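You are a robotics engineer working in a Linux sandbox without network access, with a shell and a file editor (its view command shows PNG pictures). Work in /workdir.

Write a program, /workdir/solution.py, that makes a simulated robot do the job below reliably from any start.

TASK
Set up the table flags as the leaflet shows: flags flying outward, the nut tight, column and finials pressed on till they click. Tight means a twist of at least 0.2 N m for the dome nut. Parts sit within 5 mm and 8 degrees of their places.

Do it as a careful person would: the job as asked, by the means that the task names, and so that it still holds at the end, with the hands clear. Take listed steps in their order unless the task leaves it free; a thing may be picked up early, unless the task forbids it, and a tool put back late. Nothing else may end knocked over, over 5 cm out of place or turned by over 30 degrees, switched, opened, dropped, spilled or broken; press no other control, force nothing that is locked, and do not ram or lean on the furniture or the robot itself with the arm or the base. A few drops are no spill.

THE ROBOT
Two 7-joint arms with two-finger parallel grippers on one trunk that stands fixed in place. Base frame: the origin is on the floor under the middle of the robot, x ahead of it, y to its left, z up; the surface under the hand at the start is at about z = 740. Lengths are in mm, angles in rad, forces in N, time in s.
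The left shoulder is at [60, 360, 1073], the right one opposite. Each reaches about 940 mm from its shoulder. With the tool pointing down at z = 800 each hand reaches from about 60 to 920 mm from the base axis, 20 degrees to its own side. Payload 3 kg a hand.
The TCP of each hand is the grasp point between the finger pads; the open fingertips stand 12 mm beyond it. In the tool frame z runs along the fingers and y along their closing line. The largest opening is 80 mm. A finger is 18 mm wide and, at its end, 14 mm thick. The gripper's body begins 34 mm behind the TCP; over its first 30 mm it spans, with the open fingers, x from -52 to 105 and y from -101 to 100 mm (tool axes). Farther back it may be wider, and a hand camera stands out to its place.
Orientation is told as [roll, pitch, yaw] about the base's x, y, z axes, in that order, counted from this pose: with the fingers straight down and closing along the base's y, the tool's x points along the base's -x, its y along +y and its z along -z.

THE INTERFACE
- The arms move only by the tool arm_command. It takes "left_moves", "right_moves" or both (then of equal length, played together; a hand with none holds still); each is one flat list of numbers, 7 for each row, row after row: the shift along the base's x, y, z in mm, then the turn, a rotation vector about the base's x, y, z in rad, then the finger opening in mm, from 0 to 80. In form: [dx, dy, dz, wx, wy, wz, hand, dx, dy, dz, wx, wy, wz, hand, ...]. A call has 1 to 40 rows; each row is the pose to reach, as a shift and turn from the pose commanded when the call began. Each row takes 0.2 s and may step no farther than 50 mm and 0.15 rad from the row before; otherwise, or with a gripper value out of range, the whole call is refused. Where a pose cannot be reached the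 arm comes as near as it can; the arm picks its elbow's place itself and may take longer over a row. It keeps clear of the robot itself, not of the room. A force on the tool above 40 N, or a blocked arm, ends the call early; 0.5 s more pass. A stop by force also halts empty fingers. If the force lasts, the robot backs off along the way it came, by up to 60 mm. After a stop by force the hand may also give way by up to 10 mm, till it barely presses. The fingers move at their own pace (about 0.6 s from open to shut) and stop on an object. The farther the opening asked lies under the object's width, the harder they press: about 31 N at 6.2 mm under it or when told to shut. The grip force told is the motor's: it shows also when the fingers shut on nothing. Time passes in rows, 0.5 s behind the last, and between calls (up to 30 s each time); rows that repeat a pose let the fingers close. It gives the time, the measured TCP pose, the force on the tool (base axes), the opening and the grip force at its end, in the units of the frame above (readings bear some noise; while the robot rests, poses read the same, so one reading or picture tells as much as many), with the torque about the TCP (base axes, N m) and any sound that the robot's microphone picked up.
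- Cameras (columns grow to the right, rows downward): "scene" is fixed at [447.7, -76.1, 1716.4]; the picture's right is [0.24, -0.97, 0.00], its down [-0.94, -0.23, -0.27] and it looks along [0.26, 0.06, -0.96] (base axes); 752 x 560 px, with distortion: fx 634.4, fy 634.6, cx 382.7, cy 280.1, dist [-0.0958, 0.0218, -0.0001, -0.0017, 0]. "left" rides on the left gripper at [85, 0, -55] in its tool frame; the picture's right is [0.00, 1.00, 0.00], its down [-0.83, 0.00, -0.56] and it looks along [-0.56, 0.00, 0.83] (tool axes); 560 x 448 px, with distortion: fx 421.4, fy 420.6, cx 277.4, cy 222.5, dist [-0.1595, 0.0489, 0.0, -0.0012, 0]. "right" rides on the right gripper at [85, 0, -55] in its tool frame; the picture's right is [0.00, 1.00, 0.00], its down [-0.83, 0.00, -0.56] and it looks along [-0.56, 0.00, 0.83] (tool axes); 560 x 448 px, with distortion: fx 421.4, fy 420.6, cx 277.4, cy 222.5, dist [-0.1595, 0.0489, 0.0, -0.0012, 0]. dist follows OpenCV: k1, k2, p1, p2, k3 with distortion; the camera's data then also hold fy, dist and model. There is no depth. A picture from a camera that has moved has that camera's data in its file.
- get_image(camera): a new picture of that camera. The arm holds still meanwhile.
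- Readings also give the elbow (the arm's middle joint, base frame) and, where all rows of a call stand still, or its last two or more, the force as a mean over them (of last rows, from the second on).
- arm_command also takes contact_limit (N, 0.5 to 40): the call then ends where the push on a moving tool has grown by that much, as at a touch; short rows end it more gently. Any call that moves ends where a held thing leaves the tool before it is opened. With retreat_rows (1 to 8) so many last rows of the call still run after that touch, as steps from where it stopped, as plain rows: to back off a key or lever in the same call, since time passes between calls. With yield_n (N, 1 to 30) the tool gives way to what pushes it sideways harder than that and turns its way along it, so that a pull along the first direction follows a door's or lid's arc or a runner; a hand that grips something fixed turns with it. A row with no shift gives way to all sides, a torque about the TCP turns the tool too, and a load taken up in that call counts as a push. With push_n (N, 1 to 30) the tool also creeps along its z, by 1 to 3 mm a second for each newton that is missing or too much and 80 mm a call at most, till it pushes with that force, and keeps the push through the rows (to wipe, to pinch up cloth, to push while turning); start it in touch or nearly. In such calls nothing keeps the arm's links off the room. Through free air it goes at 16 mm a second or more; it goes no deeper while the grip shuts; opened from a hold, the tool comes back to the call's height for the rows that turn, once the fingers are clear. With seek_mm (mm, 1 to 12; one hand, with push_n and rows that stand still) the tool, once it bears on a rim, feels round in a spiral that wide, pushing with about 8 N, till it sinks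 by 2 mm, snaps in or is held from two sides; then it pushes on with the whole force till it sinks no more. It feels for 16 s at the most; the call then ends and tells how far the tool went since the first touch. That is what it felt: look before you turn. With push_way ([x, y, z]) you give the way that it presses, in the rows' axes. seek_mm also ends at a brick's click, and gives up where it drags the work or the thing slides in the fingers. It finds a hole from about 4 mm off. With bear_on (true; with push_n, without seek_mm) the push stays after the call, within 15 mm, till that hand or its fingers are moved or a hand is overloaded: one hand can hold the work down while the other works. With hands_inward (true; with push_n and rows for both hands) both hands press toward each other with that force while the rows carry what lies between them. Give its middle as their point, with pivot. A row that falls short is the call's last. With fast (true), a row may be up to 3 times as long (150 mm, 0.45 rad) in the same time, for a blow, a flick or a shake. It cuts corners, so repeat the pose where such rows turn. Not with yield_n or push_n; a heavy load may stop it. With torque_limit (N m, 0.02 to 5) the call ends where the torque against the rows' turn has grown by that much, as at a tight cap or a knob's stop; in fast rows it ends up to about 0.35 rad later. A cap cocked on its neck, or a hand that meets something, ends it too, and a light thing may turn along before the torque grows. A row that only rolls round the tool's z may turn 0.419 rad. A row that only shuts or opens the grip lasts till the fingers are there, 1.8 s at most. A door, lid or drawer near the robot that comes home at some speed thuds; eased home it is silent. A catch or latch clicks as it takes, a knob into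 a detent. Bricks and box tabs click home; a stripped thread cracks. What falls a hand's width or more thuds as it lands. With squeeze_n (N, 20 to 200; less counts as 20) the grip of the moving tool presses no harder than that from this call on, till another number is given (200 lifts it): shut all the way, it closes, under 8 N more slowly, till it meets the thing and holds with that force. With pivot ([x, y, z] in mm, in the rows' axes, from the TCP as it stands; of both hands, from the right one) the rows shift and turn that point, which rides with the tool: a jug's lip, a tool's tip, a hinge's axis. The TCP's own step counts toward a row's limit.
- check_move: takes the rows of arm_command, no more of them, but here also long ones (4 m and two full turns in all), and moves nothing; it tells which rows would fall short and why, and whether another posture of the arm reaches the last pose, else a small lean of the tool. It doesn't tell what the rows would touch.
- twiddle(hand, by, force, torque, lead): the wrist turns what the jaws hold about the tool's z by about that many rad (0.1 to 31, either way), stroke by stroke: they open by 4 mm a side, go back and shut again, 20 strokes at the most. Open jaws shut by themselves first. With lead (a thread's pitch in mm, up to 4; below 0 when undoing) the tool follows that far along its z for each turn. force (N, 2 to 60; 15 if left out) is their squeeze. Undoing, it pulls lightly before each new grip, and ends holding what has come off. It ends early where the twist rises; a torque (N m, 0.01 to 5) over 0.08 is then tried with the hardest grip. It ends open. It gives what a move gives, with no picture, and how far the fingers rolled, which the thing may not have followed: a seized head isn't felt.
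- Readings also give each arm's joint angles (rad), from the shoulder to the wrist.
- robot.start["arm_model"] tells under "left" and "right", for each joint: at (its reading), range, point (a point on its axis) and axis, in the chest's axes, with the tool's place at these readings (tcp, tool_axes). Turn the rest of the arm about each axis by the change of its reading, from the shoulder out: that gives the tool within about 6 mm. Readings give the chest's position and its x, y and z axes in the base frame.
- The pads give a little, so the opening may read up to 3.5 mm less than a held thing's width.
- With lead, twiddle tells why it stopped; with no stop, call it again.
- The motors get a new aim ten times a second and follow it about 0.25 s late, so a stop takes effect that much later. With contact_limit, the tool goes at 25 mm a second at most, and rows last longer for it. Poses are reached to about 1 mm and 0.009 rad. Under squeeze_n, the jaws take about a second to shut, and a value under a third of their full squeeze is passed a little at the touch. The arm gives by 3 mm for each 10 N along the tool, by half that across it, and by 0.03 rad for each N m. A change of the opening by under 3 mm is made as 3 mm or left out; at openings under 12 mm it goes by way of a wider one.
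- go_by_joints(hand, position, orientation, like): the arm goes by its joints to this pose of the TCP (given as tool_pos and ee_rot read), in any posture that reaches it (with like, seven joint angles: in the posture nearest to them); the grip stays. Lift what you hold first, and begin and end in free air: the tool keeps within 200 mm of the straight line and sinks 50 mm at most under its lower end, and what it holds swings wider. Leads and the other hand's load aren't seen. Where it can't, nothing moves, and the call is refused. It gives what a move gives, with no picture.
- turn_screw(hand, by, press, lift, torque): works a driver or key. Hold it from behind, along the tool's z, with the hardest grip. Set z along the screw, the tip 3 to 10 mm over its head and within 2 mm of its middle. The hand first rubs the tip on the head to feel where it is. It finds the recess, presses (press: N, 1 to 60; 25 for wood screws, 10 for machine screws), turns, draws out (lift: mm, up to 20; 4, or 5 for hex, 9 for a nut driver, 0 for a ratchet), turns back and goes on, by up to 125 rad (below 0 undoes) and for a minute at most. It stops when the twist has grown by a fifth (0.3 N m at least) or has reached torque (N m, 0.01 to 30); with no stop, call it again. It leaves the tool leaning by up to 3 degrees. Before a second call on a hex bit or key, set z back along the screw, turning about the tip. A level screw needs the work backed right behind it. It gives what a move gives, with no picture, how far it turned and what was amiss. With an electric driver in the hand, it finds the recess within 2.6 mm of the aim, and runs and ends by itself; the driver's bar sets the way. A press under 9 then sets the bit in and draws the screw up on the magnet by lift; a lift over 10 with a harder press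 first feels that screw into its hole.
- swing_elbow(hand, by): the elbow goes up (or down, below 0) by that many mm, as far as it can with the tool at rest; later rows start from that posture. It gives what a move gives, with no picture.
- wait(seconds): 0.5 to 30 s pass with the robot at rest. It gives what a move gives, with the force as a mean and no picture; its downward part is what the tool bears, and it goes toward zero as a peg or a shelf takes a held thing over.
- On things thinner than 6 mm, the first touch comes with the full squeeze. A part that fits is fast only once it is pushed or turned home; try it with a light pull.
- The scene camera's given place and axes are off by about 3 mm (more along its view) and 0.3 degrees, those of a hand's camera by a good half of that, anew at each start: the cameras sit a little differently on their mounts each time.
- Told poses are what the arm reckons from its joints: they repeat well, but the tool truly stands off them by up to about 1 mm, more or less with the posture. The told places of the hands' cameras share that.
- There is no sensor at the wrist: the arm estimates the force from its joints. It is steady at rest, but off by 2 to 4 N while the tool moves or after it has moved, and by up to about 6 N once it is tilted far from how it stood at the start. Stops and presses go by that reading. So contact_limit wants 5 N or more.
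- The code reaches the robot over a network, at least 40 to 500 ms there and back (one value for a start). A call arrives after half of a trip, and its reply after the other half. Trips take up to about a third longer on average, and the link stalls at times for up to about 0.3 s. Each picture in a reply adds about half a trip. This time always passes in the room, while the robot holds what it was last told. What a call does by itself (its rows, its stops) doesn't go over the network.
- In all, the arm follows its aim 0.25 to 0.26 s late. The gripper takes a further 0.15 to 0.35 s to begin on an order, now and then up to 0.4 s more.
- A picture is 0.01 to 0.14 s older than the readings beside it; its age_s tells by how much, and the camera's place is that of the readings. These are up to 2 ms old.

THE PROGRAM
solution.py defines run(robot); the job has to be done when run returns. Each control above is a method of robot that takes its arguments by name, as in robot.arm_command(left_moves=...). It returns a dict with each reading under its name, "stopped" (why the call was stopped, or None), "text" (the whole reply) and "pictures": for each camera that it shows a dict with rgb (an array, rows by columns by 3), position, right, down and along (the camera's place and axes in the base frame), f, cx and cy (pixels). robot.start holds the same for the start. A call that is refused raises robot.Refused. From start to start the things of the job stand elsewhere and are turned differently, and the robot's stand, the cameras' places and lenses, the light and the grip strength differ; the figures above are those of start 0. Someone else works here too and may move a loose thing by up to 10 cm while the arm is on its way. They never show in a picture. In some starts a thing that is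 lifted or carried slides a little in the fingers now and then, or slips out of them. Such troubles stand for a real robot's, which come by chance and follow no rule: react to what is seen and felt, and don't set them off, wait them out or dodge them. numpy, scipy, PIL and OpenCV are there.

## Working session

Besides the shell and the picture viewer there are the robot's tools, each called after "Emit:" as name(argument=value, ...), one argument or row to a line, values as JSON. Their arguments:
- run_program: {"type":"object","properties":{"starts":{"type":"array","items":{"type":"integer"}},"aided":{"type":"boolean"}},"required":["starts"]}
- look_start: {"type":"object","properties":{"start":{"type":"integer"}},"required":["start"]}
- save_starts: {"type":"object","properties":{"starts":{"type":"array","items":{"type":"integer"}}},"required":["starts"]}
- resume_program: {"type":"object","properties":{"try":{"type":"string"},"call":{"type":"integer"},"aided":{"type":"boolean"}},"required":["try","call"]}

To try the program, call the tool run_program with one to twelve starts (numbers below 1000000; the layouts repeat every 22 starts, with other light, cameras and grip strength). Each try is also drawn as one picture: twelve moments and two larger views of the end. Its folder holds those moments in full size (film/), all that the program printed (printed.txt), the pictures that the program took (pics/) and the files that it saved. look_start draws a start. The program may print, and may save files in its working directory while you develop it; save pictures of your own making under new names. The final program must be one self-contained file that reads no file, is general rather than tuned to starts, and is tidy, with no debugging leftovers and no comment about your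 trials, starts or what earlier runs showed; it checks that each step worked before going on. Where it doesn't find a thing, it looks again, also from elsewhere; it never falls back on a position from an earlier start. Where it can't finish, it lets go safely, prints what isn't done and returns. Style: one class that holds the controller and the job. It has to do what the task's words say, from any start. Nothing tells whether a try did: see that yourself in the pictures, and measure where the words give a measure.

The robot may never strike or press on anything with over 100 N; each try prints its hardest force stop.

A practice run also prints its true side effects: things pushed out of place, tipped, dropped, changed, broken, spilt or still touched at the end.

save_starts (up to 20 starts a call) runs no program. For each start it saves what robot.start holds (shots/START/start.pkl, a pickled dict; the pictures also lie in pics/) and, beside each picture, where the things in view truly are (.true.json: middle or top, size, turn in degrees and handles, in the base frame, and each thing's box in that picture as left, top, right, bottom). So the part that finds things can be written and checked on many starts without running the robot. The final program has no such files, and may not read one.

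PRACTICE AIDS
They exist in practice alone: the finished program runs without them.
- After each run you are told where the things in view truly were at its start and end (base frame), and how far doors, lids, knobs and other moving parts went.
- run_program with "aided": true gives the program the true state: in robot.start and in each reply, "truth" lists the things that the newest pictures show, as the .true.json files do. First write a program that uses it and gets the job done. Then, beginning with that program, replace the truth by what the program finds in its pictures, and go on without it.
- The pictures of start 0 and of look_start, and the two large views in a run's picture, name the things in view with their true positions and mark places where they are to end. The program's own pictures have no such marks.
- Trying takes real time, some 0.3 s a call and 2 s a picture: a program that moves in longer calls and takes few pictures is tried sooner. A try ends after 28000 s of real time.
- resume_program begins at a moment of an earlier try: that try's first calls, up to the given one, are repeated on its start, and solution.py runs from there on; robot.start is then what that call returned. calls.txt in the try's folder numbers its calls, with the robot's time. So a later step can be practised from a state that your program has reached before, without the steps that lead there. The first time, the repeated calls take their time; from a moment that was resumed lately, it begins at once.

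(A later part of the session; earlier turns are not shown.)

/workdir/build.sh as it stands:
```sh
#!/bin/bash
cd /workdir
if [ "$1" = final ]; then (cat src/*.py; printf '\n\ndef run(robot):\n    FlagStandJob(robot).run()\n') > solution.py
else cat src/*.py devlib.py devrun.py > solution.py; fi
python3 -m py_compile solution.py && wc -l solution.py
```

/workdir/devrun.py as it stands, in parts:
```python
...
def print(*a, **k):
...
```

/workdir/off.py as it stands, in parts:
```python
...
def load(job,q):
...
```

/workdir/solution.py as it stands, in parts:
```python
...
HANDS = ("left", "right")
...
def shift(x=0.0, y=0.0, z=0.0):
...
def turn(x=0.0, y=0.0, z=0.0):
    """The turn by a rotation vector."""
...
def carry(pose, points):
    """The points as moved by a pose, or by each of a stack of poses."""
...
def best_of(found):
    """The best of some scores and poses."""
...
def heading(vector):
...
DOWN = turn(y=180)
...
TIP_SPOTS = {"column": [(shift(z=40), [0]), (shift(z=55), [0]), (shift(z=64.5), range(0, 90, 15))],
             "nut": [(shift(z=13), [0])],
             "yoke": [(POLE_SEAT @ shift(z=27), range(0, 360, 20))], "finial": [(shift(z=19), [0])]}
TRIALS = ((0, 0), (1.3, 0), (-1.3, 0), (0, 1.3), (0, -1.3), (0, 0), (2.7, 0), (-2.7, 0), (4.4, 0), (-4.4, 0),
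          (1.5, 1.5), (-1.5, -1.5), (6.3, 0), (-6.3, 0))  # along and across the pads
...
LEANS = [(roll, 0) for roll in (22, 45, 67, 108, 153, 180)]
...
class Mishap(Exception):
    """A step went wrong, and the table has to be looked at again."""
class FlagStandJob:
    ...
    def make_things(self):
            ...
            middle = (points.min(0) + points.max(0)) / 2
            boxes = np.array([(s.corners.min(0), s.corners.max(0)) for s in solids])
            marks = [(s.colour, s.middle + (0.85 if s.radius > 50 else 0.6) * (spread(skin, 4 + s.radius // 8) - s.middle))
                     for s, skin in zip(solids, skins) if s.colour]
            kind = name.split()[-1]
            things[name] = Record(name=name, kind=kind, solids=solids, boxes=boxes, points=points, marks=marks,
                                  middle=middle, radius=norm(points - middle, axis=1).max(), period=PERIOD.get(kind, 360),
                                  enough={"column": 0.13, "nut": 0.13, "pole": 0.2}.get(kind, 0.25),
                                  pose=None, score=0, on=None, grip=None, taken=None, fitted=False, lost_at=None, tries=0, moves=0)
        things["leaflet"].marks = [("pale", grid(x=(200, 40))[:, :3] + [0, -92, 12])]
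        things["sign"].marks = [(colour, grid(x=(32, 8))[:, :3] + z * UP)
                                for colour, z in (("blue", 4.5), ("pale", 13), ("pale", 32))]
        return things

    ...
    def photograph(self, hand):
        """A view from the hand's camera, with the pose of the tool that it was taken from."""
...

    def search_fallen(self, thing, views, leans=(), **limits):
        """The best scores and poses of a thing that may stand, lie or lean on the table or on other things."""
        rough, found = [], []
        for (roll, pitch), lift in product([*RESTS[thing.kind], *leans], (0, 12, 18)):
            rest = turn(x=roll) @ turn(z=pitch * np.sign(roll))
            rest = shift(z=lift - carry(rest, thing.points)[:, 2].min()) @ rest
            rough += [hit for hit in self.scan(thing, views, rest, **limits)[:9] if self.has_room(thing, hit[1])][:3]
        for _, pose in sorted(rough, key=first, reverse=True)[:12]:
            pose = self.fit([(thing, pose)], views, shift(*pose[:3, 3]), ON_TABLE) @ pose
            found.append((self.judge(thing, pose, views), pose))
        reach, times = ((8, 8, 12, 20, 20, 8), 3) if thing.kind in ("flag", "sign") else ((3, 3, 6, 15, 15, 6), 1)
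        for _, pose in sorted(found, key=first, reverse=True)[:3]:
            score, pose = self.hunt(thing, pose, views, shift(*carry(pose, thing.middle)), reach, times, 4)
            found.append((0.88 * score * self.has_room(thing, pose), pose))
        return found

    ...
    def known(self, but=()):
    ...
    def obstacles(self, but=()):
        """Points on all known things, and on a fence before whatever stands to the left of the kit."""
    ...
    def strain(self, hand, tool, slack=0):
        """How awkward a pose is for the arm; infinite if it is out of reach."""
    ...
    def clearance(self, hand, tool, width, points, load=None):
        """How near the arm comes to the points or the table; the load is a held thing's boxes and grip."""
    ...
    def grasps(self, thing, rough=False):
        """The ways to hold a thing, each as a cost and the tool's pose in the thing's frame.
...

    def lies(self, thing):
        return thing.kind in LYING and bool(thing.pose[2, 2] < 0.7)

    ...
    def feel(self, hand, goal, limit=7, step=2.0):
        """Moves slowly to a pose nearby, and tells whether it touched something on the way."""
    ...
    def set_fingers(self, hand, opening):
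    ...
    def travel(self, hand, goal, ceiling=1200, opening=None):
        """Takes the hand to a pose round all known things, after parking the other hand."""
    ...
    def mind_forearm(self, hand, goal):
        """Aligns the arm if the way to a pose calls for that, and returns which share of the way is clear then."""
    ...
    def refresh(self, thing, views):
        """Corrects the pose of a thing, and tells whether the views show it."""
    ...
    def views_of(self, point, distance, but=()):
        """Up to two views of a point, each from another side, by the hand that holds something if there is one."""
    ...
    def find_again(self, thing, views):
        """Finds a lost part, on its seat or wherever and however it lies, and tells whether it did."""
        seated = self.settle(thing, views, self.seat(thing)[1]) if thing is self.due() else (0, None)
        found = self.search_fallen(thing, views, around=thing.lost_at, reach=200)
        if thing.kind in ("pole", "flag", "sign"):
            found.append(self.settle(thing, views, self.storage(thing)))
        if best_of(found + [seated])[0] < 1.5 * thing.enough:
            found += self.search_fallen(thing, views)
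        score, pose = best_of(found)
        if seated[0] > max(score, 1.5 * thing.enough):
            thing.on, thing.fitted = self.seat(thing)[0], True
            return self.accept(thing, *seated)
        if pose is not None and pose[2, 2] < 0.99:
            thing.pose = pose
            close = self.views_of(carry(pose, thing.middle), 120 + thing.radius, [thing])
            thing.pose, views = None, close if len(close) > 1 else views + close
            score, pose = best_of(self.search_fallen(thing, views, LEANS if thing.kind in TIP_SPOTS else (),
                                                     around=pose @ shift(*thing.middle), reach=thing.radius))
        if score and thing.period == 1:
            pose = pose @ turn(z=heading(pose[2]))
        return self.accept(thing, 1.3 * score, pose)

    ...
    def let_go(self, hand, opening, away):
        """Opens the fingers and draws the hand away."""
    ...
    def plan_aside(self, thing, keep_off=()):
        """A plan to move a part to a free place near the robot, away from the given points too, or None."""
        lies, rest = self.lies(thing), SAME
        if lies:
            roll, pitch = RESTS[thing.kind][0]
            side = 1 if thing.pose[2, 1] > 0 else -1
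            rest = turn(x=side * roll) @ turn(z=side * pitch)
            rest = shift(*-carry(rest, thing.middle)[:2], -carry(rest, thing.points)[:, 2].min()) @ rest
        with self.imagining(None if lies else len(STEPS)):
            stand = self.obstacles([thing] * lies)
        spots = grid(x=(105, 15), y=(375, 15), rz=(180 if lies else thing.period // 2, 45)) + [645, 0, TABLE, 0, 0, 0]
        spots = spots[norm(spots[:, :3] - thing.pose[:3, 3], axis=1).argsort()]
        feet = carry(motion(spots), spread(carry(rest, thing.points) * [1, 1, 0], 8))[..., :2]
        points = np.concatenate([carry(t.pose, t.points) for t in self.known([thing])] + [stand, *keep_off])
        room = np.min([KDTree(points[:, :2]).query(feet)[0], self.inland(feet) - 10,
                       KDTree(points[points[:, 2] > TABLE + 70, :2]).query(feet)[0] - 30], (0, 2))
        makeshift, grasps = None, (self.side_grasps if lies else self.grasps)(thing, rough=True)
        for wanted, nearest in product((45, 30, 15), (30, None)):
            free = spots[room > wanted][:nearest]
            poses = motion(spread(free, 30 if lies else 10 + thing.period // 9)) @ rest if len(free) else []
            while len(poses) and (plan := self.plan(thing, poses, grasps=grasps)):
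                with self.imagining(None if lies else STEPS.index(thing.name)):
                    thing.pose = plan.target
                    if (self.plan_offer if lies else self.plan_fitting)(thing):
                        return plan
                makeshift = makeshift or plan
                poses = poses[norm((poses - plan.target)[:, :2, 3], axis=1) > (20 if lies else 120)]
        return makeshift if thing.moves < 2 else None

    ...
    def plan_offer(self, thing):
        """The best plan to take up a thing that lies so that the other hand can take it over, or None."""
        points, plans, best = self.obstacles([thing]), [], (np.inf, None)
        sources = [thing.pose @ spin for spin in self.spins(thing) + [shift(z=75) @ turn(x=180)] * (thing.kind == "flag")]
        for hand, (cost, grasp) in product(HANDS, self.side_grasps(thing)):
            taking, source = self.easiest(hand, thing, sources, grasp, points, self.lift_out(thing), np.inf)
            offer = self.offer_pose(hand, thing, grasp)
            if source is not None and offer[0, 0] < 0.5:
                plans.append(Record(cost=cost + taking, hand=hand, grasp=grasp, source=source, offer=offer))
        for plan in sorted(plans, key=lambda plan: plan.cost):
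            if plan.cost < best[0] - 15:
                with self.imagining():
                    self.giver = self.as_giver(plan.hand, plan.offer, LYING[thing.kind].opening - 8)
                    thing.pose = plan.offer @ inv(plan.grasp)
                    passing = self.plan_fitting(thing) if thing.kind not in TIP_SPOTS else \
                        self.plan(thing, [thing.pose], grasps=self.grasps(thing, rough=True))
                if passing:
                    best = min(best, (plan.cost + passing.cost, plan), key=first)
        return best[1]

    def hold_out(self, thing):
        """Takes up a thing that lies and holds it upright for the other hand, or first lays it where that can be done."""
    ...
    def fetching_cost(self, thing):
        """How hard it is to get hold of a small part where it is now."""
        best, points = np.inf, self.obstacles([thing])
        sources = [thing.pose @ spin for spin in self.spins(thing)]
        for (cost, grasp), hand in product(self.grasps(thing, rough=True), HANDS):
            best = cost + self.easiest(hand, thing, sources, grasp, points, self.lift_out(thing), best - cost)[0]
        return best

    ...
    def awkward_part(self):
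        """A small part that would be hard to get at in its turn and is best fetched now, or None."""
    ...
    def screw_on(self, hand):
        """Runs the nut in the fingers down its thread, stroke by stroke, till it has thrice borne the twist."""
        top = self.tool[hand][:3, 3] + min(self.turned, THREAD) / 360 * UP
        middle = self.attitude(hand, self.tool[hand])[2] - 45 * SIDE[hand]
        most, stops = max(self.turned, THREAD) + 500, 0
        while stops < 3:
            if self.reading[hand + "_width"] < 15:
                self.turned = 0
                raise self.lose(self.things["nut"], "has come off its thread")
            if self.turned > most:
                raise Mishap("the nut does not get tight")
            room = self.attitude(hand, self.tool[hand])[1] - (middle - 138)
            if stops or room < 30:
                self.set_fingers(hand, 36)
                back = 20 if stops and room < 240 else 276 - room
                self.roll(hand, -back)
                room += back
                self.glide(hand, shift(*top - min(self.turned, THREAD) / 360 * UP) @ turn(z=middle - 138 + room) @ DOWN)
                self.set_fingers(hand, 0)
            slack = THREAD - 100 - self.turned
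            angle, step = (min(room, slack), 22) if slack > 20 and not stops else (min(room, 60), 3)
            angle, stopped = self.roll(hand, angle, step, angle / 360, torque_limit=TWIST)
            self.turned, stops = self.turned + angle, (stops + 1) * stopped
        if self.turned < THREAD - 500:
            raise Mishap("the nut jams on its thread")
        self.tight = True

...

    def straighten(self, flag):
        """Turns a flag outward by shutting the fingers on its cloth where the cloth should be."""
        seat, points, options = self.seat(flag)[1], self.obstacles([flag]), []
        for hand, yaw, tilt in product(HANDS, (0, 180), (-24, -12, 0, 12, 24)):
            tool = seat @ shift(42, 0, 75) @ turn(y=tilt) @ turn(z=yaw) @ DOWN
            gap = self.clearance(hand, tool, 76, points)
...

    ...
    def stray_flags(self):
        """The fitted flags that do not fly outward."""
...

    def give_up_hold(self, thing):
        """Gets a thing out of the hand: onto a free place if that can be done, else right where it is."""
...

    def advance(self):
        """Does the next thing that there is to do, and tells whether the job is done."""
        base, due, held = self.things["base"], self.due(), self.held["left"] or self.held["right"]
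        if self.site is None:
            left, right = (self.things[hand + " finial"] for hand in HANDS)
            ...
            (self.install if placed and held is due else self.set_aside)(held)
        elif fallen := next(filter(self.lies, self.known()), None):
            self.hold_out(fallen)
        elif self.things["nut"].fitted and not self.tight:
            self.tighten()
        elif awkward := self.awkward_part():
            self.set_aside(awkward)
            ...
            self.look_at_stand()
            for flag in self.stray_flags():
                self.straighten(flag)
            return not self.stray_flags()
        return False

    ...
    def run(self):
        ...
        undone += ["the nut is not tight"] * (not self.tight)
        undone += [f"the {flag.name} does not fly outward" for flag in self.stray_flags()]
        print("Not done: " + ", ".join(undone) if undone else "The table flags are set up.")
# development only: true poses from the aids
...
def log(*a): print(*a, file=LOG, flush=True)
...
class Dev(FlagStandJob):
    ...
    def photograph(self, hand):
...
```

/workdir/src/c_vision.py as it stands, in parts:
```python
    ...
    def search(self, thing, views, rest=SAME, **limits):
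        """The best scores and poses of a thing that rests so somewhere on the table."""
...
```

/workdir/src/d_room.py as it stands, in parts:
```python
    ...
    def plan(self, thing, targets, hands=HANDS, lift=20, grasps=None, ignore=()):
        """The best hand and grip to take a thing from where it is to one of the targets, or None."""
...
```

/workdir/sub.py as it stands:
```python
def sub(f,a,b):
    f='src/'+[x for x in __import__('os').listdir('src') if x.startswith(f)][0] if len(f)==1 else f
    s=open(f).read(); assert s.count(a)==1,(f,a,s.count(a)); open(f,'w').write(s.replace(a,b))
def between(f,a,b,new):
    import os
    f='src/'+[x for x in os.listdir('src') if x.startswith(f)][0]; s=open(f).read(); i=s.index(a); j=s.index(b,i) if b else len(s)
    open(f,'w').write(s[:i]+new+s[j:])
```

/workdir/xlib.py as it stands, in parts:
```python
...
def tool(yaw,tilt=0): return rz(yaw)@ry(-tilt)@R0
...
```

```bash
cd /workdir && export OMP_NUM_THREADS=1 OPENBLAS_NUM_THREADS=1 MALLOC_TRIM_THRESHOLD_=1000000000 MALLOC_MMAP_THRESHOLD_=1000000000 && python3 - <<'E'
from sub import *
between('f', "        if pose is not None and pose[2, 2] < 0.99:\n", "        if score and thing.period == 1:", '''        if pose is not None and (pose[2, 2] < 0.99 or thing.kind in TIP_SPOTS):
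            thing.pose = pose
            close = self.views_of(carry(pose, thing.middle), 120 + thing.radius, [thing])
            thing.pose, views = None, close if len(close) > 1 else views + close
            found = self.search_fallen(thing, views, LEANS if thing.kind in TIP_SPOTS else (), [pose],
                                       around=pose @ shift(*thing.middle), reach=thing.radius)
            score, pose = best_of(found)
''')
sub('c', "def search_fallen(self, thing, views, leans=(), **limits):", "def search_fallen(self, thing, views, leans=(), guesses=(), **limits):")
sub('c', "        rough, found = [], []\n", "        rough, found = [(1, pose) for pose in guesses], []\n")
sub('d', '''    def lies(self''', '''    def rough_grasps(self, thing):
        return (self.side_grasps if self.lies(thing) else self.grasps)(thing, rough=True)

    def lies(self''')
sub('g', "(self.side_grasps if lies else self.grasps)(thing, rough=True)", "self.rough_grasps(thing)")
sub('g', "product(self.grasps(thing, rough=True), HANDS)", "product(self.rough_grasps(thing), HANDS)")
sub('g', "grasps=self.grasps(thing, rough=True))", "grasps=self.rough_grasps(thing))")
sub('g', '"""How hard it is to get hold of a small part where it is now."""', '"""How hard it is to get hold of a part where it is now."""')
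sub('g', '''        elif fallen := next(filter(self.lies, self.known()), None):
            self.hold_out(fallen)
''', '''        elif fallen := [t for t in self.known() if self.lies(t) and ((placed and t is due) or self.fetching_cost(t) < np.inf)]:
            self.hold_out(fallen[0])
''')
E
cat > xdrop.py <<'E'

# experiment: let go of chosen parts on the way
_send = Dev.send
def dropping(self, hand, poses, **o):
    t = self.held[hand]
    if not hasattr(self, 'drops'):
        self.rng = np.random.default_rng(int(self.robot.start['left_tool_pos'][0] * 10) + SEED); k = self.rng.permutation(KINDS)[:COUNT]
        self.drops = {(self.rng.choice(HANDS) + ' ' + n if n in ('pole', 'flag', 'finial') else n): self.rng.uniform(0, 1) ** 2 * 250 + 25 for n in k}; self.gone = Counter(); log('DROPS', self.drops)
    if t and t.name in self.drops and not o and len(poses) > 2:
        last = self.tool[hand]
        for i, p in enumerate(poses):
            self.gone[t.name] += norm((p - last)[:3, 3]); last = p
            if self.gone[t.name] > self.drops[t.name]:
                del self.drops[t.name]; _send(self, hand, poses[:i + 1]); log('DROP', t.name, carry(t.pose, t.middle))
                self.robot.arm_command(**{hand + '_moves': [0] * 6 + [min(80, self.reading[hand + '_width'] + 20)]})
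                return _send(self, hand, [self.tool[hand]] * 3)
    return _send(self, hand, poses, **o)
Dev.send = dropping
E
./build.sh && (echo "SEED=1; COUNT=2; KINDS=['yoke','nut','finial','pole','flag','sign','column']"; cat xdrop.py) >> solution.py && python3 -m py_compile solution.py; cat > ev.sh <<'E'
#!/bin/bash
# ev.sh RUNPREFIX: events after each mishap
for d in runs/$1*; do echo "== $d"; grep -h "PRINT\|^DROP \| pick\|put_down\|find_again\|lay_down\|Traceback\|Error" $d/log.txt | sed 's/, \[rec,rec\]//; s/^ *//' | cut -c1-125 | grep -A${2:-5} "PRINT\|^DROP" | grep -v "^--" | head -${3:-30}; done
E
chmod +x ev.sh
```

```text
1980 solution.py
```

Emit:
run_program(
  starts=[110,111,112,114,116,119,120,122],
  aided=true,
)

```text
start 110: the program ran to its end; ended at 1323 s after 501 calls; force stops 0; side effects: none; picture: runs/031_start110/film.png
truly, at the start (base frame, mm): flag stand base middle [743.0, -61.0, 756.0], turned -142.0 degrees; two socket yoke middle [632.0, -236.0, 760.0], turned -66.0 degrees; flag pole middle [808.0, 89.0, 847.0], turned -101.0 degrees; blue flag middle [764.0, 150.0, 789.0], turned 79.0 degrees; flag pole middle [822.0, -203.0, 847.0], turned -85.0 degrees; red flag middle [772.0, -256.0, 789.0], turned -85.0 degrees; welcome sign middle [717.0, 154.0, 770.0], turned -101.0 degrees; square column middle [526.0, 90.0, 773.0], turned 148.0 degrees; dome nut middle [621.0, 159.0, 750.0], turned 22.0 degrees; spear finial middle [634.0, 97.0, 755.0], turned -100.0 degrees; spear finial middle [571.0, -263.0, 755.0], turned 167.0 degrees; flag holder middle [768.0, 144.0, 763.0], turned -101.0 degrees; grooved post middle [775.0, 481.0, 834.0], turned -90.0 degrees; thumb nut middle [655.0, 480.0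, 748.0], turned 180.0 degrees
truly, at the end (base frame, mm): flag stand base middle [711.0, -74.0, 756.0], turned -91.0 degrees; two socket yoke middle [723.0, -74.0, 824.0], turned 89.0 degrees; flag pole middle [724.0, -8.0, 902.0], turned -76.0 degrees; blue flag middle [726.0, 54.0, 930.0], turned 89.0 degrees; flag pole middle [722.0, -139.0, 902.0], turned -107.0 degrees; red flag middle [720.0, -202.0, 930.0], turned -92.0 degrees; welcome sign middle [677.0, -73.0, 776.0], turned -91.0 degrees; square column middle [723.0, -74.0, 791.0], turned 89.0 degrees; dome nut middle [723.0, -74.0, 825.0], turned 127.0 degrees; spear finial middle [725.0, 13.0, 998.0], turned -148.0 degrees; spear finial middle [722.0, -161.0, 998.0], turned -129.0 degrees
the column slipped out of the fingers
the sign slipped out of the fingers
The table flags are set up.

start 111: the program ran to its end; ended at 1415 s after 575 calls; force stops 0; side effects: none; picture: runs/031_start111/film.png
truly, at the start (base frame, mm): flag stand base middle [746.0, -20.0, 756.0], turned 102.0 degrees; two socket yoke middle [580.0, -274.0, 760.0], turned 100.0 degrees; flag pole middle [720.0, 171.0, 847.0], turned -105.0 degrees; blue flag middle [680.0, 235.0, 789.0], turned 75.0 degrees; flag pole middle [794.0, -219.0, 847.0], turned -96.0 degrees; red flag middle [735.0, -260.0, 789.0], turned -96.0 degrees; welcome sign middle [633.0, 242.0, 770.0], turned -105.0 degrees; square column middle [545.0, 179.0, 773.0], turned -52.0 degrees; dome nut middle [616.0, 77.0, 750.0], turned -18.0 degrees; spear finial middle [560.0, 49.0, 755.0], turned -106.0 degrees; spear finial middle [569.0, -16.0, 755.0], turned -89.0 degrees; flag holder middle [741.0, -256.0, 763.0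], turned -96.0 degrees; flag holder middle [684.0, 229.0, 763.0], turned -105.0 degrees; thumb nut middle [655.0, 530.0, 748.0], turned -180.0 degrees; leaflet middle [1009.0, -44.0, 873.0], turned -84.0 degrees
truly, at the end (base frame, mm): flag stand base middle [711.0, -35.0, 756.0], turned -90.0 degrees; two socket yoke middle [723.0, -35.0, 824.0], turned -91.0 degrees; flag pole middle [724.0, 30.0, 902.0], turned -120.0 degrees; blue flag middle [723.0, 93.0, 930.0], turned 92.0 degrees; flag pole middle [723.0, -101.0, 902.0], turned -89.0 degrees; red flag middle [724.0, -163.0, 930.0], turned -89.0 degrees; welcome sign middle [677.0, -34.0, 776.0], turned -90.0 degrees; square column middle [723.0, -35.0, 791.0], turned -90.0 degrees; dome nut middle [723.0, -35.0, 825.0], turned 85.0 degrees; spear finial middle [725.0, 52.0, 998.0], turned -152.0 degrees; spear finial middle [723.0, -123.0, 998.0], turned -45.0 degrees
the nut slipped out of the fingers
the left flag slipped out of the fingers
The table flags are set up.

start 112: the program ran to its end; ended at 1190 s after 472 calls; force stops 0; side effects: none; picture: runs/031_start112/film.png
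truly, at the start (base frame, mm): flag stand base middle [774.0, -83.0, 756.0], turned 19.0 degrees; two socket yoke middle [622.0, -8.0, 760.0], turned -95.0 degrees; flag pole middle [836.0, 132.0, 847.0], turned -51.0 degrees; blue flag middle [761.0, 138.0, 789.0], turned 129.0 degrees; flag pole middle [826.0, -284.0, 847.0], turned -110.0 degrees; red flag middle [759.0, -310.0, 789.0], turned -110.0 degrees; welcome sign middle [727.0, 105.0, 770.0], turned -51.0 degrees; square column middle [606.0, 107.0, 773.0], turned 114.0 degrees; dome nut middle [635.0, -332.0, 750.0], turned -26.0 degrees; spear finial middle [581.0, -41.0, 755.0], turned -129.0 degrees; spear finial middle [585.0, -172.0, 755.0], turned -164.0 degrees; flag holder middle [767.0, 138.0, 763.0], turned -51.0 degrees; flag holder middle [765.0, -307.0, 763.0], turned -110.0 degrees
truly, at the end (base frame, mm): flag stand base middle [691.0, -83.0, 756.0], turned -121.0 degrees; two socket yoke middle [701.0, -89.0, 824.0], turned -125.0 degrees; flag pole middle [739.0, -36.0, 902.0], turned -40.0 degrees; blue flag middle [772.0, 17.0, 930.0], turned 59.0 degrees; flag pole middle [664.0, -143.0, 902.0], turned -110.0 degrees; red flag middle [628.0, -194.0, 930.0], turned -124.0 degrees; welcome sign middle [662.0, -66.0, 776.0], turned -122.0 degrees; square column middle [701.0, -89.0, 791.0], turned 59.0 degrees; dome nut middle [701.0, -89.0, 825.0], turned 37.0 degrees; spear finial middle [752.0, -18.0, 998.0], turned -150.0 degrees; spear finial middle [651.0, -161.0, 998.0], turned -126.0 degrees
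the yoke slipped out of the fingers
the nut slipped out of the fingers
The table flags are set up.

start 114: the program ran to its end; ended at 1324 s after 564 calls; force stops 0; side effects: none; picture: runs/031_start114/film.png
truly, at the start (base frame, mm): flag stand base middle [796.0, 69.0, 756.0], turned -169.0 degrees; two socket yoke middle [610.0, 0.0, 760.0], turned 92.0 degrees; flag pole middle [793.0, 288.0, 847.0], turned -61.0 degrees; blue flag middle [721.0, 307.0, 789.0], turned 119.0 degrees; flag pole middle [831.0, -113.0, 847.0], turned -118.0 degrees; red flag middle [761.0, -130.0, 789.0], turned -118.0 degrees; welcome sign middle [682.0, 280.0, 770.0], turned -61.0 degrees; square column middle [580.0, 232.0, 773.0], turned 140.0 degrees; dome nut middle [592.0, -89.0, 750.0], turned 91.0 degrees; spear finial middle [609.0, 93.0, 755.0], turned 85.0 degrees; spear finial middle [515.0, 58.0, 755.0], turned 119.0 degrees; flag holder middle [768.0, -128.0, 763.0], turned -118.0 degrees; flag holder middle [727.0, 305.0, 763.0], turned -61.0 degrees
truly, at the end (base frame, mm): flag stand base middle [711.0, 88.0, 756.0], turned -105.0 degrees; two socket yoke middle [722.0, 85.0, 824.0], turned 74.0 degrees; flag pole middle [740.0, 148.0, 902.0], turned -76.0 degrees; blue flag middle [758.0, 208.0, 930.0], turned 73.0 degrees; flag pole middle [704.0, 22.0, 902.0], turned 129.0 degrees; red flag middle [687.0, -38.0, 930.0], turned -106.0 degrees; welcome sign middle [678.0, 98.0, 776.0], turned -105.0 degrees; square column middle [722.0, 85.0, 791.0], turned 165.0 degrees; dome nut middle [722.0, 85.0, 825.0], turned 51.0 degrees; spear finial middle [746.0, 169.0, 998.0], turned 38.0 degrees; spear finial middle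 [698.0, 1.0, 998.0], turned 145.0 degrees
the nut slipped out of the fingers
the nut is not where it was
the right pole slipped out of the fingers
The table flags are set up.

start 116: the program ran to its end; ended at 1033 s after 470 calls; force stops 0; side effects: none; picture: runs/031_start116/film.png
truly, at the start (base frame, mm): flag stand base middle [756.0, 25.0, 756.0], turned -98.0 degrees; two socket yoke middle [613.0, 41.0, 760.0], turned -44.0 degrees; flag pole middle [779.0, 203.0, 847.0], turned -108.0 degrees; blue flag middle [744.0, 269.0, 789.0], turned 72.0 degrees; flag pole middle [699.0, -145.0, 847.0], turned -104.0 degrees; red flag middle [635.0, -178.0, 789.0], turned -104.0 degrees; welcome sign middle [698.0, 279.0, 770.0], turned -108.0 degrees; square column middle [545.0, 246.0, 773.0], turned 83.0 degrees; dome nut middle [594.0, 186.0, 750.0], turned -64.0 degrees; spear finial middle [596.0, 119.0, 755.0], turned 41.0 degrees; spear finial middle [585.0, 239.0, 755.0], turned -171.0 degrees; flag holder middle [641.0, -175.0, 763.0], turned -104.0 degrees
truly, at the end (base frame, mm): flag stand base middle [730.0, 24.0, 756.0], turned -91.0 degrees; two socket yoke middle [742.0, 24.0, 824.0], turned -88.0 degrees; flag pole middle [739.0, 89.0, 902.0], turned -118.0 degrees; blue flag middle [741.0, 152.0, 930.0], turned 88.0 degrees; flag pole middle [745.0, -42.0, 902.0], turned -103.0 degrees; red flag middle [745.0, -104.0, 930.0], turned -91.0 degrees; welcome sign middle [696.0, 25.0, 776.0], turned -91.0 degrees; square column middle [742.0, 24.0, 791.0], turned 89.0 degrees; dome nut middle [742.0, 24.0, 825.0], turned -142.0 degrees; spear finial middle [746.0, -63.0, 998.0], turned 83.0 degrees;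 spear finial middle [739.0, 111.0, 998.0], turned 138.0 degrees
the left finial slipped out of the fingers
the sign slipped out of the fingers
The table flags are set up.

start 119: the program ran to its end; ended at 1245 s after 529 calls; force stops 0; side effects: none; picture: runs/031_start119/film.png
truly, at the start (base frame, mm): flag stand base middle [815.0, -5.0, 756.0], turned -172.0 degrees; two socket yoke middle [676.0, -46.0, 760.0], turned 96.0 degrees; flag pole middle [806.0, 155.0, 847.0], turned -85.0 degrees; blue flag middle [747.0, 202.0, 789.0], turned 96.0 degrees; flag pole middle [796.0, -177.0, 847.0], turned -65.0 degrees; red flag middle [767.0, -243.0, 789.0], turned -65.0 degrees; welcome sign middle [701.0, 193.0, 770.0], turned -84.0 degrees; square column middle [614.0, -119.0, 773.0], turned -94.0 degrees; dome nut middle [599.0, -60.0, 750.0], turned 8.0 degrees; spear finial middle [639.0, 51.0, 755.0], turned 141.0 degrees; spear finial middle [646.0, -234.0, 755.0], turned -101.0 degrees; flag holder middle [770.0, -237.0, 763.0], turned -65.0 degrees; flag holder middle [753.0, 198.0, 763.0], turned -84.0 degrees
truly, at the end (base frame, mm): flag stand base middle [712.0, -38.0, 756.0], turned -106.0 degrees; two socket yoke middle [723.0, -41.0, 824.0], turned 73.0 degrees; flag pole middle [742.0, 22.0, 902.0], turned -60.0 degrees; blue flag middle [760.0, 82.0, 930.0], turned 73.0 degrees; flag pole middle [705.0, -104.0, 902.0], turned -77.0 degrees; red flag middle [687.0, -164.0, 930.0], turned -107.0 degrees; welcome sign middle [679.0, -28.0, 776.0], turned -106.0 degrees; square column middle [723.0, -41.0, 791.0], turned -106.0 degrees; dome nut middle [723.0, -41.0, 825.0], turned 39.0 degrees; spear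 finial middle [748.0, 43.0, 998.0], turned 121.0 degrees; spear finial middle [699.0, -125.0, 998.0], turned -160.0 degrees
the yoke slipped out of the fingers
the nut slipped out of the fingers
the nut is not where it was
The table flags are set up.

start 120: the program ran to its end; ended at 1310 s after 496 calls; force stops 0; side effects: none; picture: runs/031_start120/film.png
truly, at the start (base frame, mm): flag stand base middle [783.0, 95.0, 756.0], turned -55.0 degrees; two socket yoke middle [578.0, -57.0, 760.0], turned -94.0 degrees; flag pole middle [792.0, 244.0, 847.0], turned -110.0 degrees; blue flag middle [759.0, 311.0, 789.0], turned 70.0 degrees; flag pole middle [761.0, -66.0, 847.0], turned -65.0 degrees; red flag middle [732.0, -132.0, 789.0], turned -65.0 degrees; welcome sign middle [714.0, 323.0, 770.0], turned -110.0 degrees; square column middle [608.0, 345.0, 773.0], turned -141.0 degrees; dome nut middle [637.0, 155.0, 750.0], turned 128.0 degrees; spear finial middle [559.0, 34.0, 755.0], turned -23.0 degrees; spear finial middle [625.0, 64.0, 755.0], turned 85.0 degrees; flag holder middle [735.0, -126.0, 763.0], turned -65.0 degrees; flag holder middle [762.0, 305.0, 763.0], turned -110.0 degrees; thumb nut middle [655.0, 630.0, 748.0], turned 180.0 degrees
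truly, at the end (base frame, mm): flag stand base middle [711.0, 68.0, 756.0], turned -107.0 degrees; two socket yoke middle [722.0, 64.0, 824.0], turned -107.0 degrees; flag pole middle [741.0, 127.0, 902.0], turned -122.0 degrees; blue flag middle [758.0, 187.0, 930.0], turned 74.0 degrees; flag pole middle [703.0, 2.0, 902.0], turned -91.0 degrees; red flag middle [684.0, -58.0, 930.0], turned -107.0 degrees; welcome sign middle [678.0, 77.0, 776.0], turned -107.0 degrees; square column middle [722.0, 64.0, 791.0], turned 163.0 degrees; dome nut middle [722.0, 64.0, 825.0], turned -11.0 degrees; spear finial middle [696.0, -19.0, 998.0], turned -7.0 degrees; spear finial middle [747.0, 148.0, 998.0], turned 21.0 degrees
the nut slipped out of the fingers
the right finial slipped out of the fingers
The table flags are set up.

start 122: the program ran to its end; ended at 1183 s after 515 calls; force stops 0; side effects: none; picture: runs/031_start122/film.png
truly, at the start (base frame, mm): flag stand base middle [767.0, -35.0, 756.0], turned 30.0 degrees; two socket yoke middle [592.0, -105.0, 760.0], turned 160.0 degrees; flag pole middle [802.0, 128.0, 847.0], turned -99.0 degrees; blue flag middle [757.0, 189.0, 789.0], turned 81.0 degrees; flag pole middle [802.0, -226.0, 847.0], turned -73.0 degrees; red flag middle [764.0, -288.0, 789.0], turned -73.0 degrees; welcome sign middle [710.0, 192.0, 770.0], turned -99.0 degrees; square column middle [615.0, 111.0, 773.0], turned -152.0 degrees; dome nut middle [833.0, -155.0, 750.0], turned 101.0 degrees; spear finial middle [643.0, 15.0, 755.0], turned 178.0 degrees; spear finial middle [655.0, -186.0, 755.0], turned 15.0 degrees; flag holder middle [761.0, 183.0, 763.0], turned -99.0 degrees; flag holder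 middle [767.0, -282.0, 763.0], turned -73.0 degrees; grooved post middle [775.0, 481.0, 834.0], turned -90.0 degrees; thumb nut middle [655.0, 480.0, 748.0], turned 180.0 degrees; grooved post middle [775.0, 546.0, 834.0], turned -90.0 degrees
truly, at the end (base frame, mm): flag stand base middle [710.0, -91.0, 756.0], turned -75.0 degrees; two socket yoke middle [721.0, -88.0, 824.0], turned -75.0 degrees; flag pole middle [705.0, -25.0, 902.0], turned -76.0 degrees; blue flag middle [689.0, 36.0, 930.0], turned 105.0 degrees; flag pole middle [738.0, -152.0, 902.0], turned -74.0 degrees; red flag middle [754.0, -212.0, 930.0], turned -75.0 degrees; welcome sign middle [677.0, -100.0, 776.0], turned -75.0 degrees; square column middle [721.0, -88.0, 791.0], turned -165.0 degrees; dome nut middle [721.0, -88.0, 825.0], turned -22.0 degrees; spear finial middle [699.0, -4.0, 998.0], turned -110.0 degrees; spear finial middle [744.0, -173.0, 998.0], turned -57.0 degrees
the column slipped out of the fingers
the yoke slipped out of the fingers
The table flags are set up.
```

```bash
cd /workdir && cat > ev.py <<'E'
import sys,glob,re
for d in sorted(x for p in sys.argv[1:] for x in glob.glob('runs/'+p+'*')):
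    out=[]; names=set()
    for l in open(d+'/log.txt'):
        m=re.search(r'\[(\d+) p(\d+) t\d+\] (\w+)\((.*)',l)
        if l.startswith('PRINT') and 'set up' not in l:
            out.append('\n  !'+l[6:70].strip()); names|=set(re.findall(r'(?:left |right )?(?:column|yoke|nut|pole|flag|finial|sign|base)',l))
        elif 'Error' in l: out.append(l.strip())
        elif m and any(n in m[4][:22] for n in names) or m and m[3] in('withdraw','lay_down','straighten','find_again'):
            if m[3]=='pick': out.append(f'pick@{m[1]}/p{m[2]} '+m[4].split(',')[0].split()[-1][:3]+re.search(r'plan(\(.*?\))',l)[1].replace('tilt ',''))
            elif m[3]=='find_again': out.append('found '+re.sub(r'\s+',' ',l.split('->')[1]).replace('True ','').strip())
            elif m[3] in('put_down','withdraw','lay_down','straighten'): out.append(m[3])
    if out: print(d[5:],'; '.join(out)[:900])
E
python3 ev.py 031
```

```text
031_start110 
  !the column slipped out of the fingers; found 59.5s column s=0.57 err [ 0.4 -0.4 0. ] 0.3; pick@87/p23 col(right,0.4,0); 
  !the sign slipped out of the fingers; found 52.4s sign s=0.97 err [ 1. 0.2 -0. ] -0.5; pick@444/p85 sig(left,7.6,90); pick@457/p87 sig(right,33.9,10); withdraw
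031_start111 
  !the nut slipped out of the fingers; found 41.2s nut s=0.45 err [-1. -0.1 -0.4] 0.3; pick@151/p33 nut(left,18.5,120); put_down; pick@165/p36 nut(right,0.2,90); pick@177/p38 nut(left,19.5,0); withdraw; put_down; pick@202/p41 nut(right,3.5,0); 
  !the left flag slipped out of the fingers; found 106.1s left flag s=1.06 err [-0.5 -0.5 -1. ] 0.4; pick@386/p71 fla(left,10.5,90); put_down; pick@405/p74 fla(right,3.7,90); pick@415/p76 fla(left,16.1,20); withdraw
031_start112 
  !the yoke slipped out of the fingers; found 34.8s yoke s=0.94 err [-0.5 0.8 0.3] 0.3; pick@118/p28 yok(left,43.8,10); 
  !the nut slipped out of the fingers; found 47.8s nut s=0.41 err [-0.5 1.1 -0. ] 0.1; pick@189/p45 nut(right,3.3,0)
031_start114 
  !the nut slipped out of the fingers; found 52.7s nut s=0.44 err [-3.6 -5.3 -0.2] -0.3; pick@143/p33 nut(left,1.1,90); 
  !the nut is not where it was; found 51.6s nut s=0.38 err [-0. 0.5 -0.1] 0.3; pick@184/p44 nut(left,3.3,90); pick@194/p46 nut(right,21.3,0); withdraw; put_down; pick@216/p49 nut(left,3.8,0); 
  !the right pole slipped out of the fingers; found 64.8s right pole s=0.87 err [-0.3 1.5 -0.5] 0.2; pick@366/p73 pol(left,0.6,90); pick@379/p75 pol(right,0.7,0); withdraw
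031_start116 
  !the left finial slipped out of the fingers; found 21.5s left finial s=0.85 err [-0.2 0.7 0.3] -0.5; pick@329/p63 fin(left,4.1,0); 
  !the sign slipped out of the fingers; found 10.7s sign s=0.87 err [ 0.8 0.7 -0.6] -0.3; pick@429/p83 sig(left,14.7,10)
031_start119 
  !the yoke slipped out of the fingers; found 35.0s yoke s=0.99 err [-1.4 -1.2 0.3] -0.1; pick@68/p20 yok(right,2.0,0); put_down; pick@142/p31 yok(right,4.9,0); 
  !the nut slipped out of the fingers; found 45.7s nut s=0.33 err [-0.9 -1.2 -0. ] 0.4; pick@209/p48 nut(right,3.4,0); 
  !the nut is not where it was; found 29.1s nut s=0.37 err [-1.2 -2. -0. ] 0.4; pick@245/p59 nut(right,3.3,0)
031_start120 
  !the nut slipped out of the fingers; found 49.1s nut s=0.39 err [0.2 0.5 0. ] -0.1; pick@158/p33 nut(left,8.1,0); 
  !the right finial slipped out of the fingers; found 27.6s right finial s=0.82 err [0.1 0.7 0.3] -0.3; pick@426/p80 fin(right,3.8,0)
031_start122 
  !the column slipped out of the fingers; found 74.4s column s=0.74 err [ 0.6 -0.6 -0.2] -0.4; pick@108/p26 col(right,0.8,90); pick@121/p28 col(left,14.0,10); withdraw; 
  !the yoke slipped out of the fingers; found 35.8s yoke s=1.04 err [-0.4 1.6 0.3] 0.3; pick@209/p45 yok(right,5.2,0)
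```

```bash
cd /workdir && cat > yw.py <<'E'
import pickle,glob,sys
for d in sorted(x for p in sys.argv[1:] for x in glob.glob('runs/'+p+'*')):
    P=pickle.load(open(d+'/pics.pkl','rb')); last=None; out=[]
    for i,p in enumerate(P):
        T={t['name']:t for t in p['truth'] or []}
        if 'two socket yoke' in T and 'flag stand base' in T and abs(T['two socket yoke']['centre'][2]-824)<2:
            b=T['flag stand base']['yaw']; r=(b,round((T['two socket yoke']['yaw']-b+90)%180-90,1))
            if last is None or abs(r[0]-last[0])>.9 or abs(r[1]-last[1])>.9: out.append(f"p{i} {p['tag']}{r}"); last=r
    print(d[5:],*out)
E
python3 yw.py 031 030
```

```text
030_start110 p20 let_go (-90.0, 0.0)
030_start113 p23 let_go (-105.0, 0.0)
030_start116 p20 let_go (-90.0, -1.0) p25 views_of (-93.0, -1.0)
030_start117 p42 let_go (-90.0, 0.0)
030_start118
030_start120 p20 let_go (-105.0, 0.0) p25 views_of (-109.0, 0.0)
030_start123 p23 let_go (-105.0, 0.0) p38 views_of (-106.0, 0.0)
030_start125 p23 let_go (-90.0, 0.0)
030_start126 p49 let_go (-90.0, 0.0) p54 views_of (-90.0, -1.0)
030_start127 p20 let_go (-90.0, 1.0) p32 views_of (-91.0, 0.0)
030_start14 p36 let_go (-90.0, -1.0)
030_start18 p59 let_go (-120.0, 0.0)
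031_start110 p32 let_go (-90.0, 0.0) p37 views_of (-91.0, 0.0)
031_start111 p20 let_go (-90.0, 0.0) p45 views_of (-90.0, -1.0)
031_start112 p32 let_go (-120.0, 0.0) p49 views_of (-121.0, -4.0)
031_start114 p20 let_go (-105.0, 0.0) p53 views_of (-105.0, -1.0)
031_start116 p20 let_go (-90.0, -1.0) p25 views_of (-91.0, 3.0)
031_start119 p35 let_go (-105.0, 0.0) p63 views_of (-106.0, -1.0)
031_start120 p20 let_go (-105.0, 0.0) p37 views_of (-107.0, 0.0)
031_start122 p49 let_go (-75.0, 0.0)
```

```bash
cd /workdir && for s in 112 116 122; do grep -h " roll(" runs/031_start$s/log.txt | sed 's/^ *//' | cut -c1-150 | (head -2; tail -9); echo; done; python3 yw.py 02 | grep -v "[ (]-\?[01].0)$" | grep "(" | cut -c1-200 | head
```

```text
[209 p49 t620] roll(right, 130.27, 22, 0.36) -> [130.29,False]  [0.3, -3.1, 0.1] 0.0 24.7 25.6 [700.9 -90.6 832.6]
[211 p49 t624] roll(right, -276.02) -> [-276.46,False]  [-1.3, 0.3, -0.5] -0.26 35.7 0.1 [700.3 -87.5 832.6]

[118 p25 t257] roll(left, 118.82, 22, 0.33) -> [119.07,False]  [-5.8, 1.4, 3.4] 0.1 25.2 27.0 [741.5  24.6 833.5]
[120 p25 t260] roll(left, -276.26) -> [-276.69,False]  [-1.1, -0.8, 1.2] 0.06 36.3 0.1 [742.7  24.5 832.9]

[254 p54 t675] roll(right, 174.95, 22, 0.49) -> [175.21,False]  [-3.3, 1.2, 0.0] 0.03 24.4 39.5 [722.3 -85.8 832.4]
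[256 p54 t679] roll(right, -276.26) -> [-276.58,False]  [-0.8, -0.6, -0.4] -0.01 35.6 0.0 [722.8 -86.6 832.1]

020_start6 p20 let_go (-90.0, 1.0) p25 let_go (-90.0, 3.0)Traceback (most recent call last):
  File "/workdir/yw.py", line 3, in <module>
    P=pickle.load(open(d+'/pics.pkl','rb')); last=None; out=[]
                  ~~~~^^^^^^^^^^^^^^^^^^^^
FileNotFoundError: [Errno 2] No such file or directory: 'runs/023_start64/pics.pkl'
```

```bash
cd /workdir && for s in 112 116; do grep -h " roll(" runs/031_start$s/log.txt | sed 's/^ *//' | cut -c1-150 | tail -n 14; echo; done; sed -i "s/for x in glob.glob('runs\/'+p+'\*'))/for x in glob.glob('runs\/'+p+'*') if glob.glob(x+'\/pics.pkl'))/" yw.py; python3 yw.py 02 | grep -c "("; python3 yw.py 02 | grep -v "[ (]-\?[01].0)$" | grep "(" | cut -c1-200 | head; python3 ov.py 031_start112 "[(49,'yoke'),(50,'yoke')]" 2 480
```

```text
[229 p49 t665] roll(right, 276.00, 22, 0.77) -> [276.58,False]  [-3.8, 3.6, -0.8] -0.04 25.2 25.9 [701.1 -88.1 830. ]
[231 p49 t670] roll(right, -276.82) -> [-277.32,False]  [-1.2, 2.0, -0.5] -0.15 36.2 0.0 [701.8 -89.  829.9]
[234 p49 t677] roll(right, 276.00, 22, 0.77) -> [276.35,False]  [-0.3, 0.1, 0.0] 0.09 24.7 25.4 [701.4 -88.4 829.4]
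[236 p49 t682] roll(right, -276.76) -> [-277.27,False]  [-1.9, 1.0, -1.7] -0.07 35.7 0.1 [701.6 -87.4 829.1]
[239 p49 t688] roll(right, 276.00, 22, 0.77) -> [276.18,False]  [-1.9, 3.5, -0.9] -0.09 24.7 25.6 [701.3 -88.7 828.3]
[241 p49 t694] roll(right, -276.53) -> [-276.98,False]  [-0.8, 2.0, -1.1] 0.0 35.7 0.0 [701.3 -88.5 828.4]
[244 p49 t700] roll(right, 276.00, 22, 0.77) -> [276.23,False]  [-1.7, 1.6, -0.5] -0.03 24.8 26.4 [701.5 -89.2 827.4]
[246 p49 t705] roll(right, -276.36) -> [-276.63,False]  [0.0, 0.9, -0.4] 0.0 35.9 0.0 [701.3 -89.3 827.6]
[249 p49 t711] roll(right, 25.62, 22, 0.07) -> [26.25,False]  [3.0, -0.4, -0.8] -0.06 25.2 26.0 [702.  -89.  826.9]
[250 p49 t713] roll(right, 60, 3, 0.17) -> [41.65,True]  [0.2, 0.5, -0.1] -0.06 25.2 26.1 [701.8 -89.2 826.9]
[252 p49 t719] roll(right, -20) -> [-20.28,False]  [-0.3, 3.5, -1.2] -0.15 36.2 0.1 [701.6 -88.8 827.1]
[255 p49 t723] roll(right, 60, 3, 0.17) -> [24.29,True]  [0.7, 2.6, -0.3] -0.03 24.7 25.7 [701.6 -89.2 827. ]
[257 p49 t728] roll(right, -20) -> [-20.45,False]  [0.1, 2.5, 0.2] -0.01 35.7 0.0 [701.5 -88.8 827.4]
[260 p49 t733] roll(right, 60, 3, 0.17) -> [41.25,True]  [0.4, 1.5, 1.0] -0.26 24.7 25.9 [701.1 -88.9 826.7]

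[140 p25 t302] roll(left, -276.31) -> [-276.40,False]  [0.4, -0.6, -0.1] -0.07 36.3 0.1 [742.1  24.6 830.7]
[143 p25 t308] roll(left, 276.00, 22, 0.77) -> [276.29,False]  [-1.4, -0.2, 1.1] 0.06 25.2 26.9 [741.9  24.1 829.3]
[145 p25 t312] roll(left, -276.48) -> [-276.92,False]  [-0.6, -0.6, 1.6] -0.03 36.3 0.0 [741.7  23.1 829.3]
[148 p25 t318] roll(left, 276.00, 22, 0.77) -> [276.29,False]  [-1.5, -2.7, 0.5] -0.03 24.9 27.2 [741.3  24.4 828.7]
[150 p25 t322] roll(left, -276.66) -> [-277.09,False]  [-1.8, -0.9, 1.0] 0.02 36.0 0.0 [741.7  24.4 828.3]
[153 p25 t329] roll(left, 276.00, 22, 0.77) -> [276.46,False]  [-5.1, -2.1, 0.2] -0.02 24.6 27.2 [741.2  24.6 828.2]
[155 p25 t334] roll(left, -276.66) -> [-277.61,False]  [-1.4, -1.3, 1.1] 0.0 35.7 0.1 [742.2  24.4 828. ]
[158 p25 t340] roll(left, 37.24, 22, 0.10) -> [37.53,False]  [-1.3, -1.4, 0.9] 0.06 24.9 26.3 [741.8  23.9 828.4]
[159 p25 t341] roll(left, 60, 3, 0.17) -> [59.70,False]  [-1.5, -0.4, 0.9] 0.06 24.9 27.2 [741.8  23.9 828.2]
[160 p25 t346] roll(left, 60, 3, 0.17) -> [30.71,True]  [-2.1, -1.3, -0.1] -0.12 24.6 26.5 [741.8  23.6 828.2]
[162 p25 t351] roll(left, -20) -> [-20.68,False]  [-1.3, -1.3, 1.3] -0.04 35.7 0.0 [741.8  23.7 827.7]
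[165 p25 t354] roll(left, 60, 3, 0.17) -> [21.49,True]  [-1.8, -1.5, 1.2] -0.08 24.6 27.5 [741.9  23.4 828. ]
[167 p25 t359] roll(left, -20) -> [-20.57,False]  [-1.4, -0.6, 0.9] -0.1 35.7 0.1 [741.8  23.6 827.6]
[170 p25 t363] roll(left, 60, 3, 0.17) -> [24.24,True]  [-0.9, -0.7, 0.7] 0.01 24.6 26.8 [741.7  23.7 828.1]

34
020_start6 p20 let_go (-90.0, 1.0) p25 let_go (-90.0, 3.0)
024_start20 p23 let_go (-75.0, 0.0) p28 let_go (-76.0, 3.0)
024_start21 p26 let_go (-90.0, 0.0) p31 let_go (-91.0, 3.0)
024_start5 p23 let_go (-75.0, -1.0) p28 let_go (-75.0, 2.0) p46 let_go (-76.0, 3.0)
025_start28 p20 held yoke(-98.0, 54.0)
025_start37 p22 held yoke(-97.0, 2.0)
027_start115 p24 insert yoke(-75.0, 0.0) p31 views_of (-76.0, 2.0)
027_start117 p76 insert yoke(-90.0, 0.0) p83 views_of (-91.0, 3.0)
028_start123 p23 let_go (-105.0, 0.0) p28 views_of (-106.0, 3.0)
```

View /workdir/v/a.png

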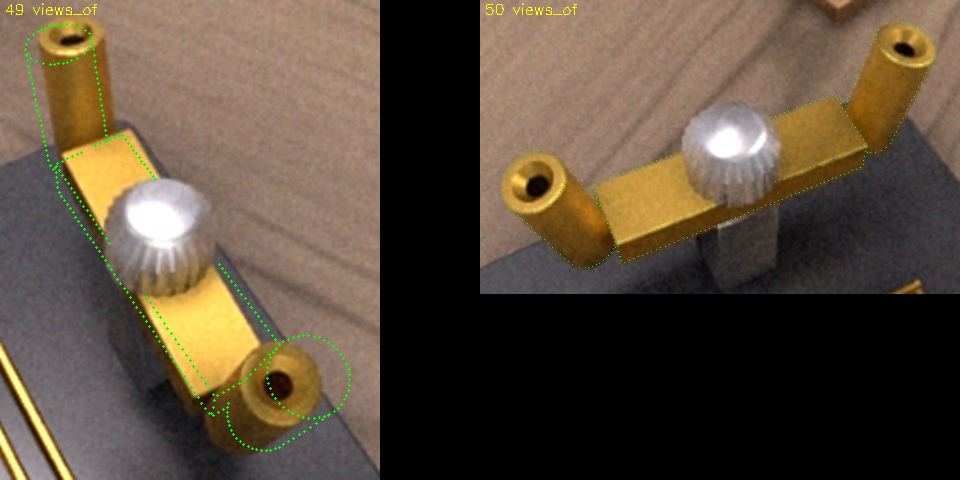

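```bash
cd /workdir && python3 - <<'E'
from sub import *
between('g', '    def straighten(self, flag):', '    def give_up_hold(', '''    def is_askew(self, thing):
        """Whether a fitted part that has play to turn is turned out of line."""
        return thing.fitted and abs(heading((inv(self.seat(thing)[1]) @ thing.pose)[:, 0])) > PLAY[thing.kind].angle

    def straighten(self, thing):
        """Turns such a part into line by shutting the fingers on it where it should be."""
        play, seat, points, options = PLAY[thing.kind], self.seat(thing)[1], self.obstacles([thing]), []
        for hand, yaw, tilt in product(HANDS, (0, 180), (-24, -12, 0, 12, 24)):
            tool = seat @ shift(*play.spot) @ turn(y=tilt) @ turn(z=yaw) @ DOWN
            gap = self.clearance(hand, tool, play.opening, points)
            options.append((self.strain(hand, tool) + abs(tilt) / 6 - min(gap, 15) if gap > 2 else np.inf, hand, tool))
        cost, hand, tool = min(options, key=first)
        thing.nudges += 1
        if cost == np.inf:
            raise Mishap(f"no hand can turn the {thing.name}")
        above = tool @ shift(z=-45)
        self.travel(hand, above, opening=play.opening)
        self.mind_forearm(hand, tool)
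        if not self.refresh(thing, [self.photograph(hand)]):
            raise Mishap(f"the {thing.name} is not where it was")
        if not self.feel(hand, tool, 6, 4):
            self.set_fingers(hand, play.shut)
        self.let_go(hand, play.opening, above)

    # ---------------------------------------------------------------------- the job

''')
sub('g', '''        elif awkward := self.awkward_part():''', '''        elif due is self.things["left pole"] and self.is_askew(yoke) and yoke.nudges < 2:
            self.straighten(yoke)
            self.tight = False
        elif awkward := self.awkward_part():''')
sub('g', '''            for flag in self.stray_flags():
                self.straighten(flag)
            return not self.stray_flags()
''', '''            stray = [t for t in self.known() if t.kind == "flag" and self.is_askew(t) and t.nudges < 3]
            for flag in stray:
                self.straighten(flag)
            return not stray
''')
sub('g', '''        base, due, held = self.things["base"], self.due(), self.held["left"] or self.held["right"]
''', '''        base, yoke = self.things["base"], self.things["yoke"]
        due, held = self.due(), self.held["left"] or self.held["right"]
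''')
sub('g', '''for flag in self.stray_flags()]
        print''', '''for flag in self.known()
                   if flag.kind == "flag" and self.is_askew(flag)]
        print''')
sub('g', "self.set_fingers(hand, 36)", "self.set_fingers(hand, 33.5)")
sub('b', "pose=None, score=0, on=None, grip=None, taken=None, fitted=False, lost_at=None, tries=0, moves=0)", "pose=None, score=0, on=None, grip=None, taken=None, fitted=False, lost_at=None,\n                                  tries=0, moves=0, nudges=0)")
sub('a', "TRIALS = (", '''PLAY = {"yoke": Record(angle=1.7, spot=(50, 0, 35), opening=36, shut=15),
        "flag": Record(angle=4, spot=(42, 0, 75), opening=76, shut=4)}  # how a part is turned back into line
TRIALS = (''')
E
cat > x5.py <<'E'

# experiment: flags and yoke put in askew
_lu = Dev.line_up
def lu(self, hand, thing, spin):
    s = _lu(self, hand, thing, spin)
    return s @ turn(z={'left flag': 14, 'right flag': -7}.get(thing.name, 0))
Dev.line_up = lu
E
./build.sh && (echo "SEED=2; COUNT=2; KINDS=['yoke','finial','finial','column']"; cat xdrop.py x5.py) >> solution.py && python3 -m py_compile solution.py
```

```text
1993 solution.py
```

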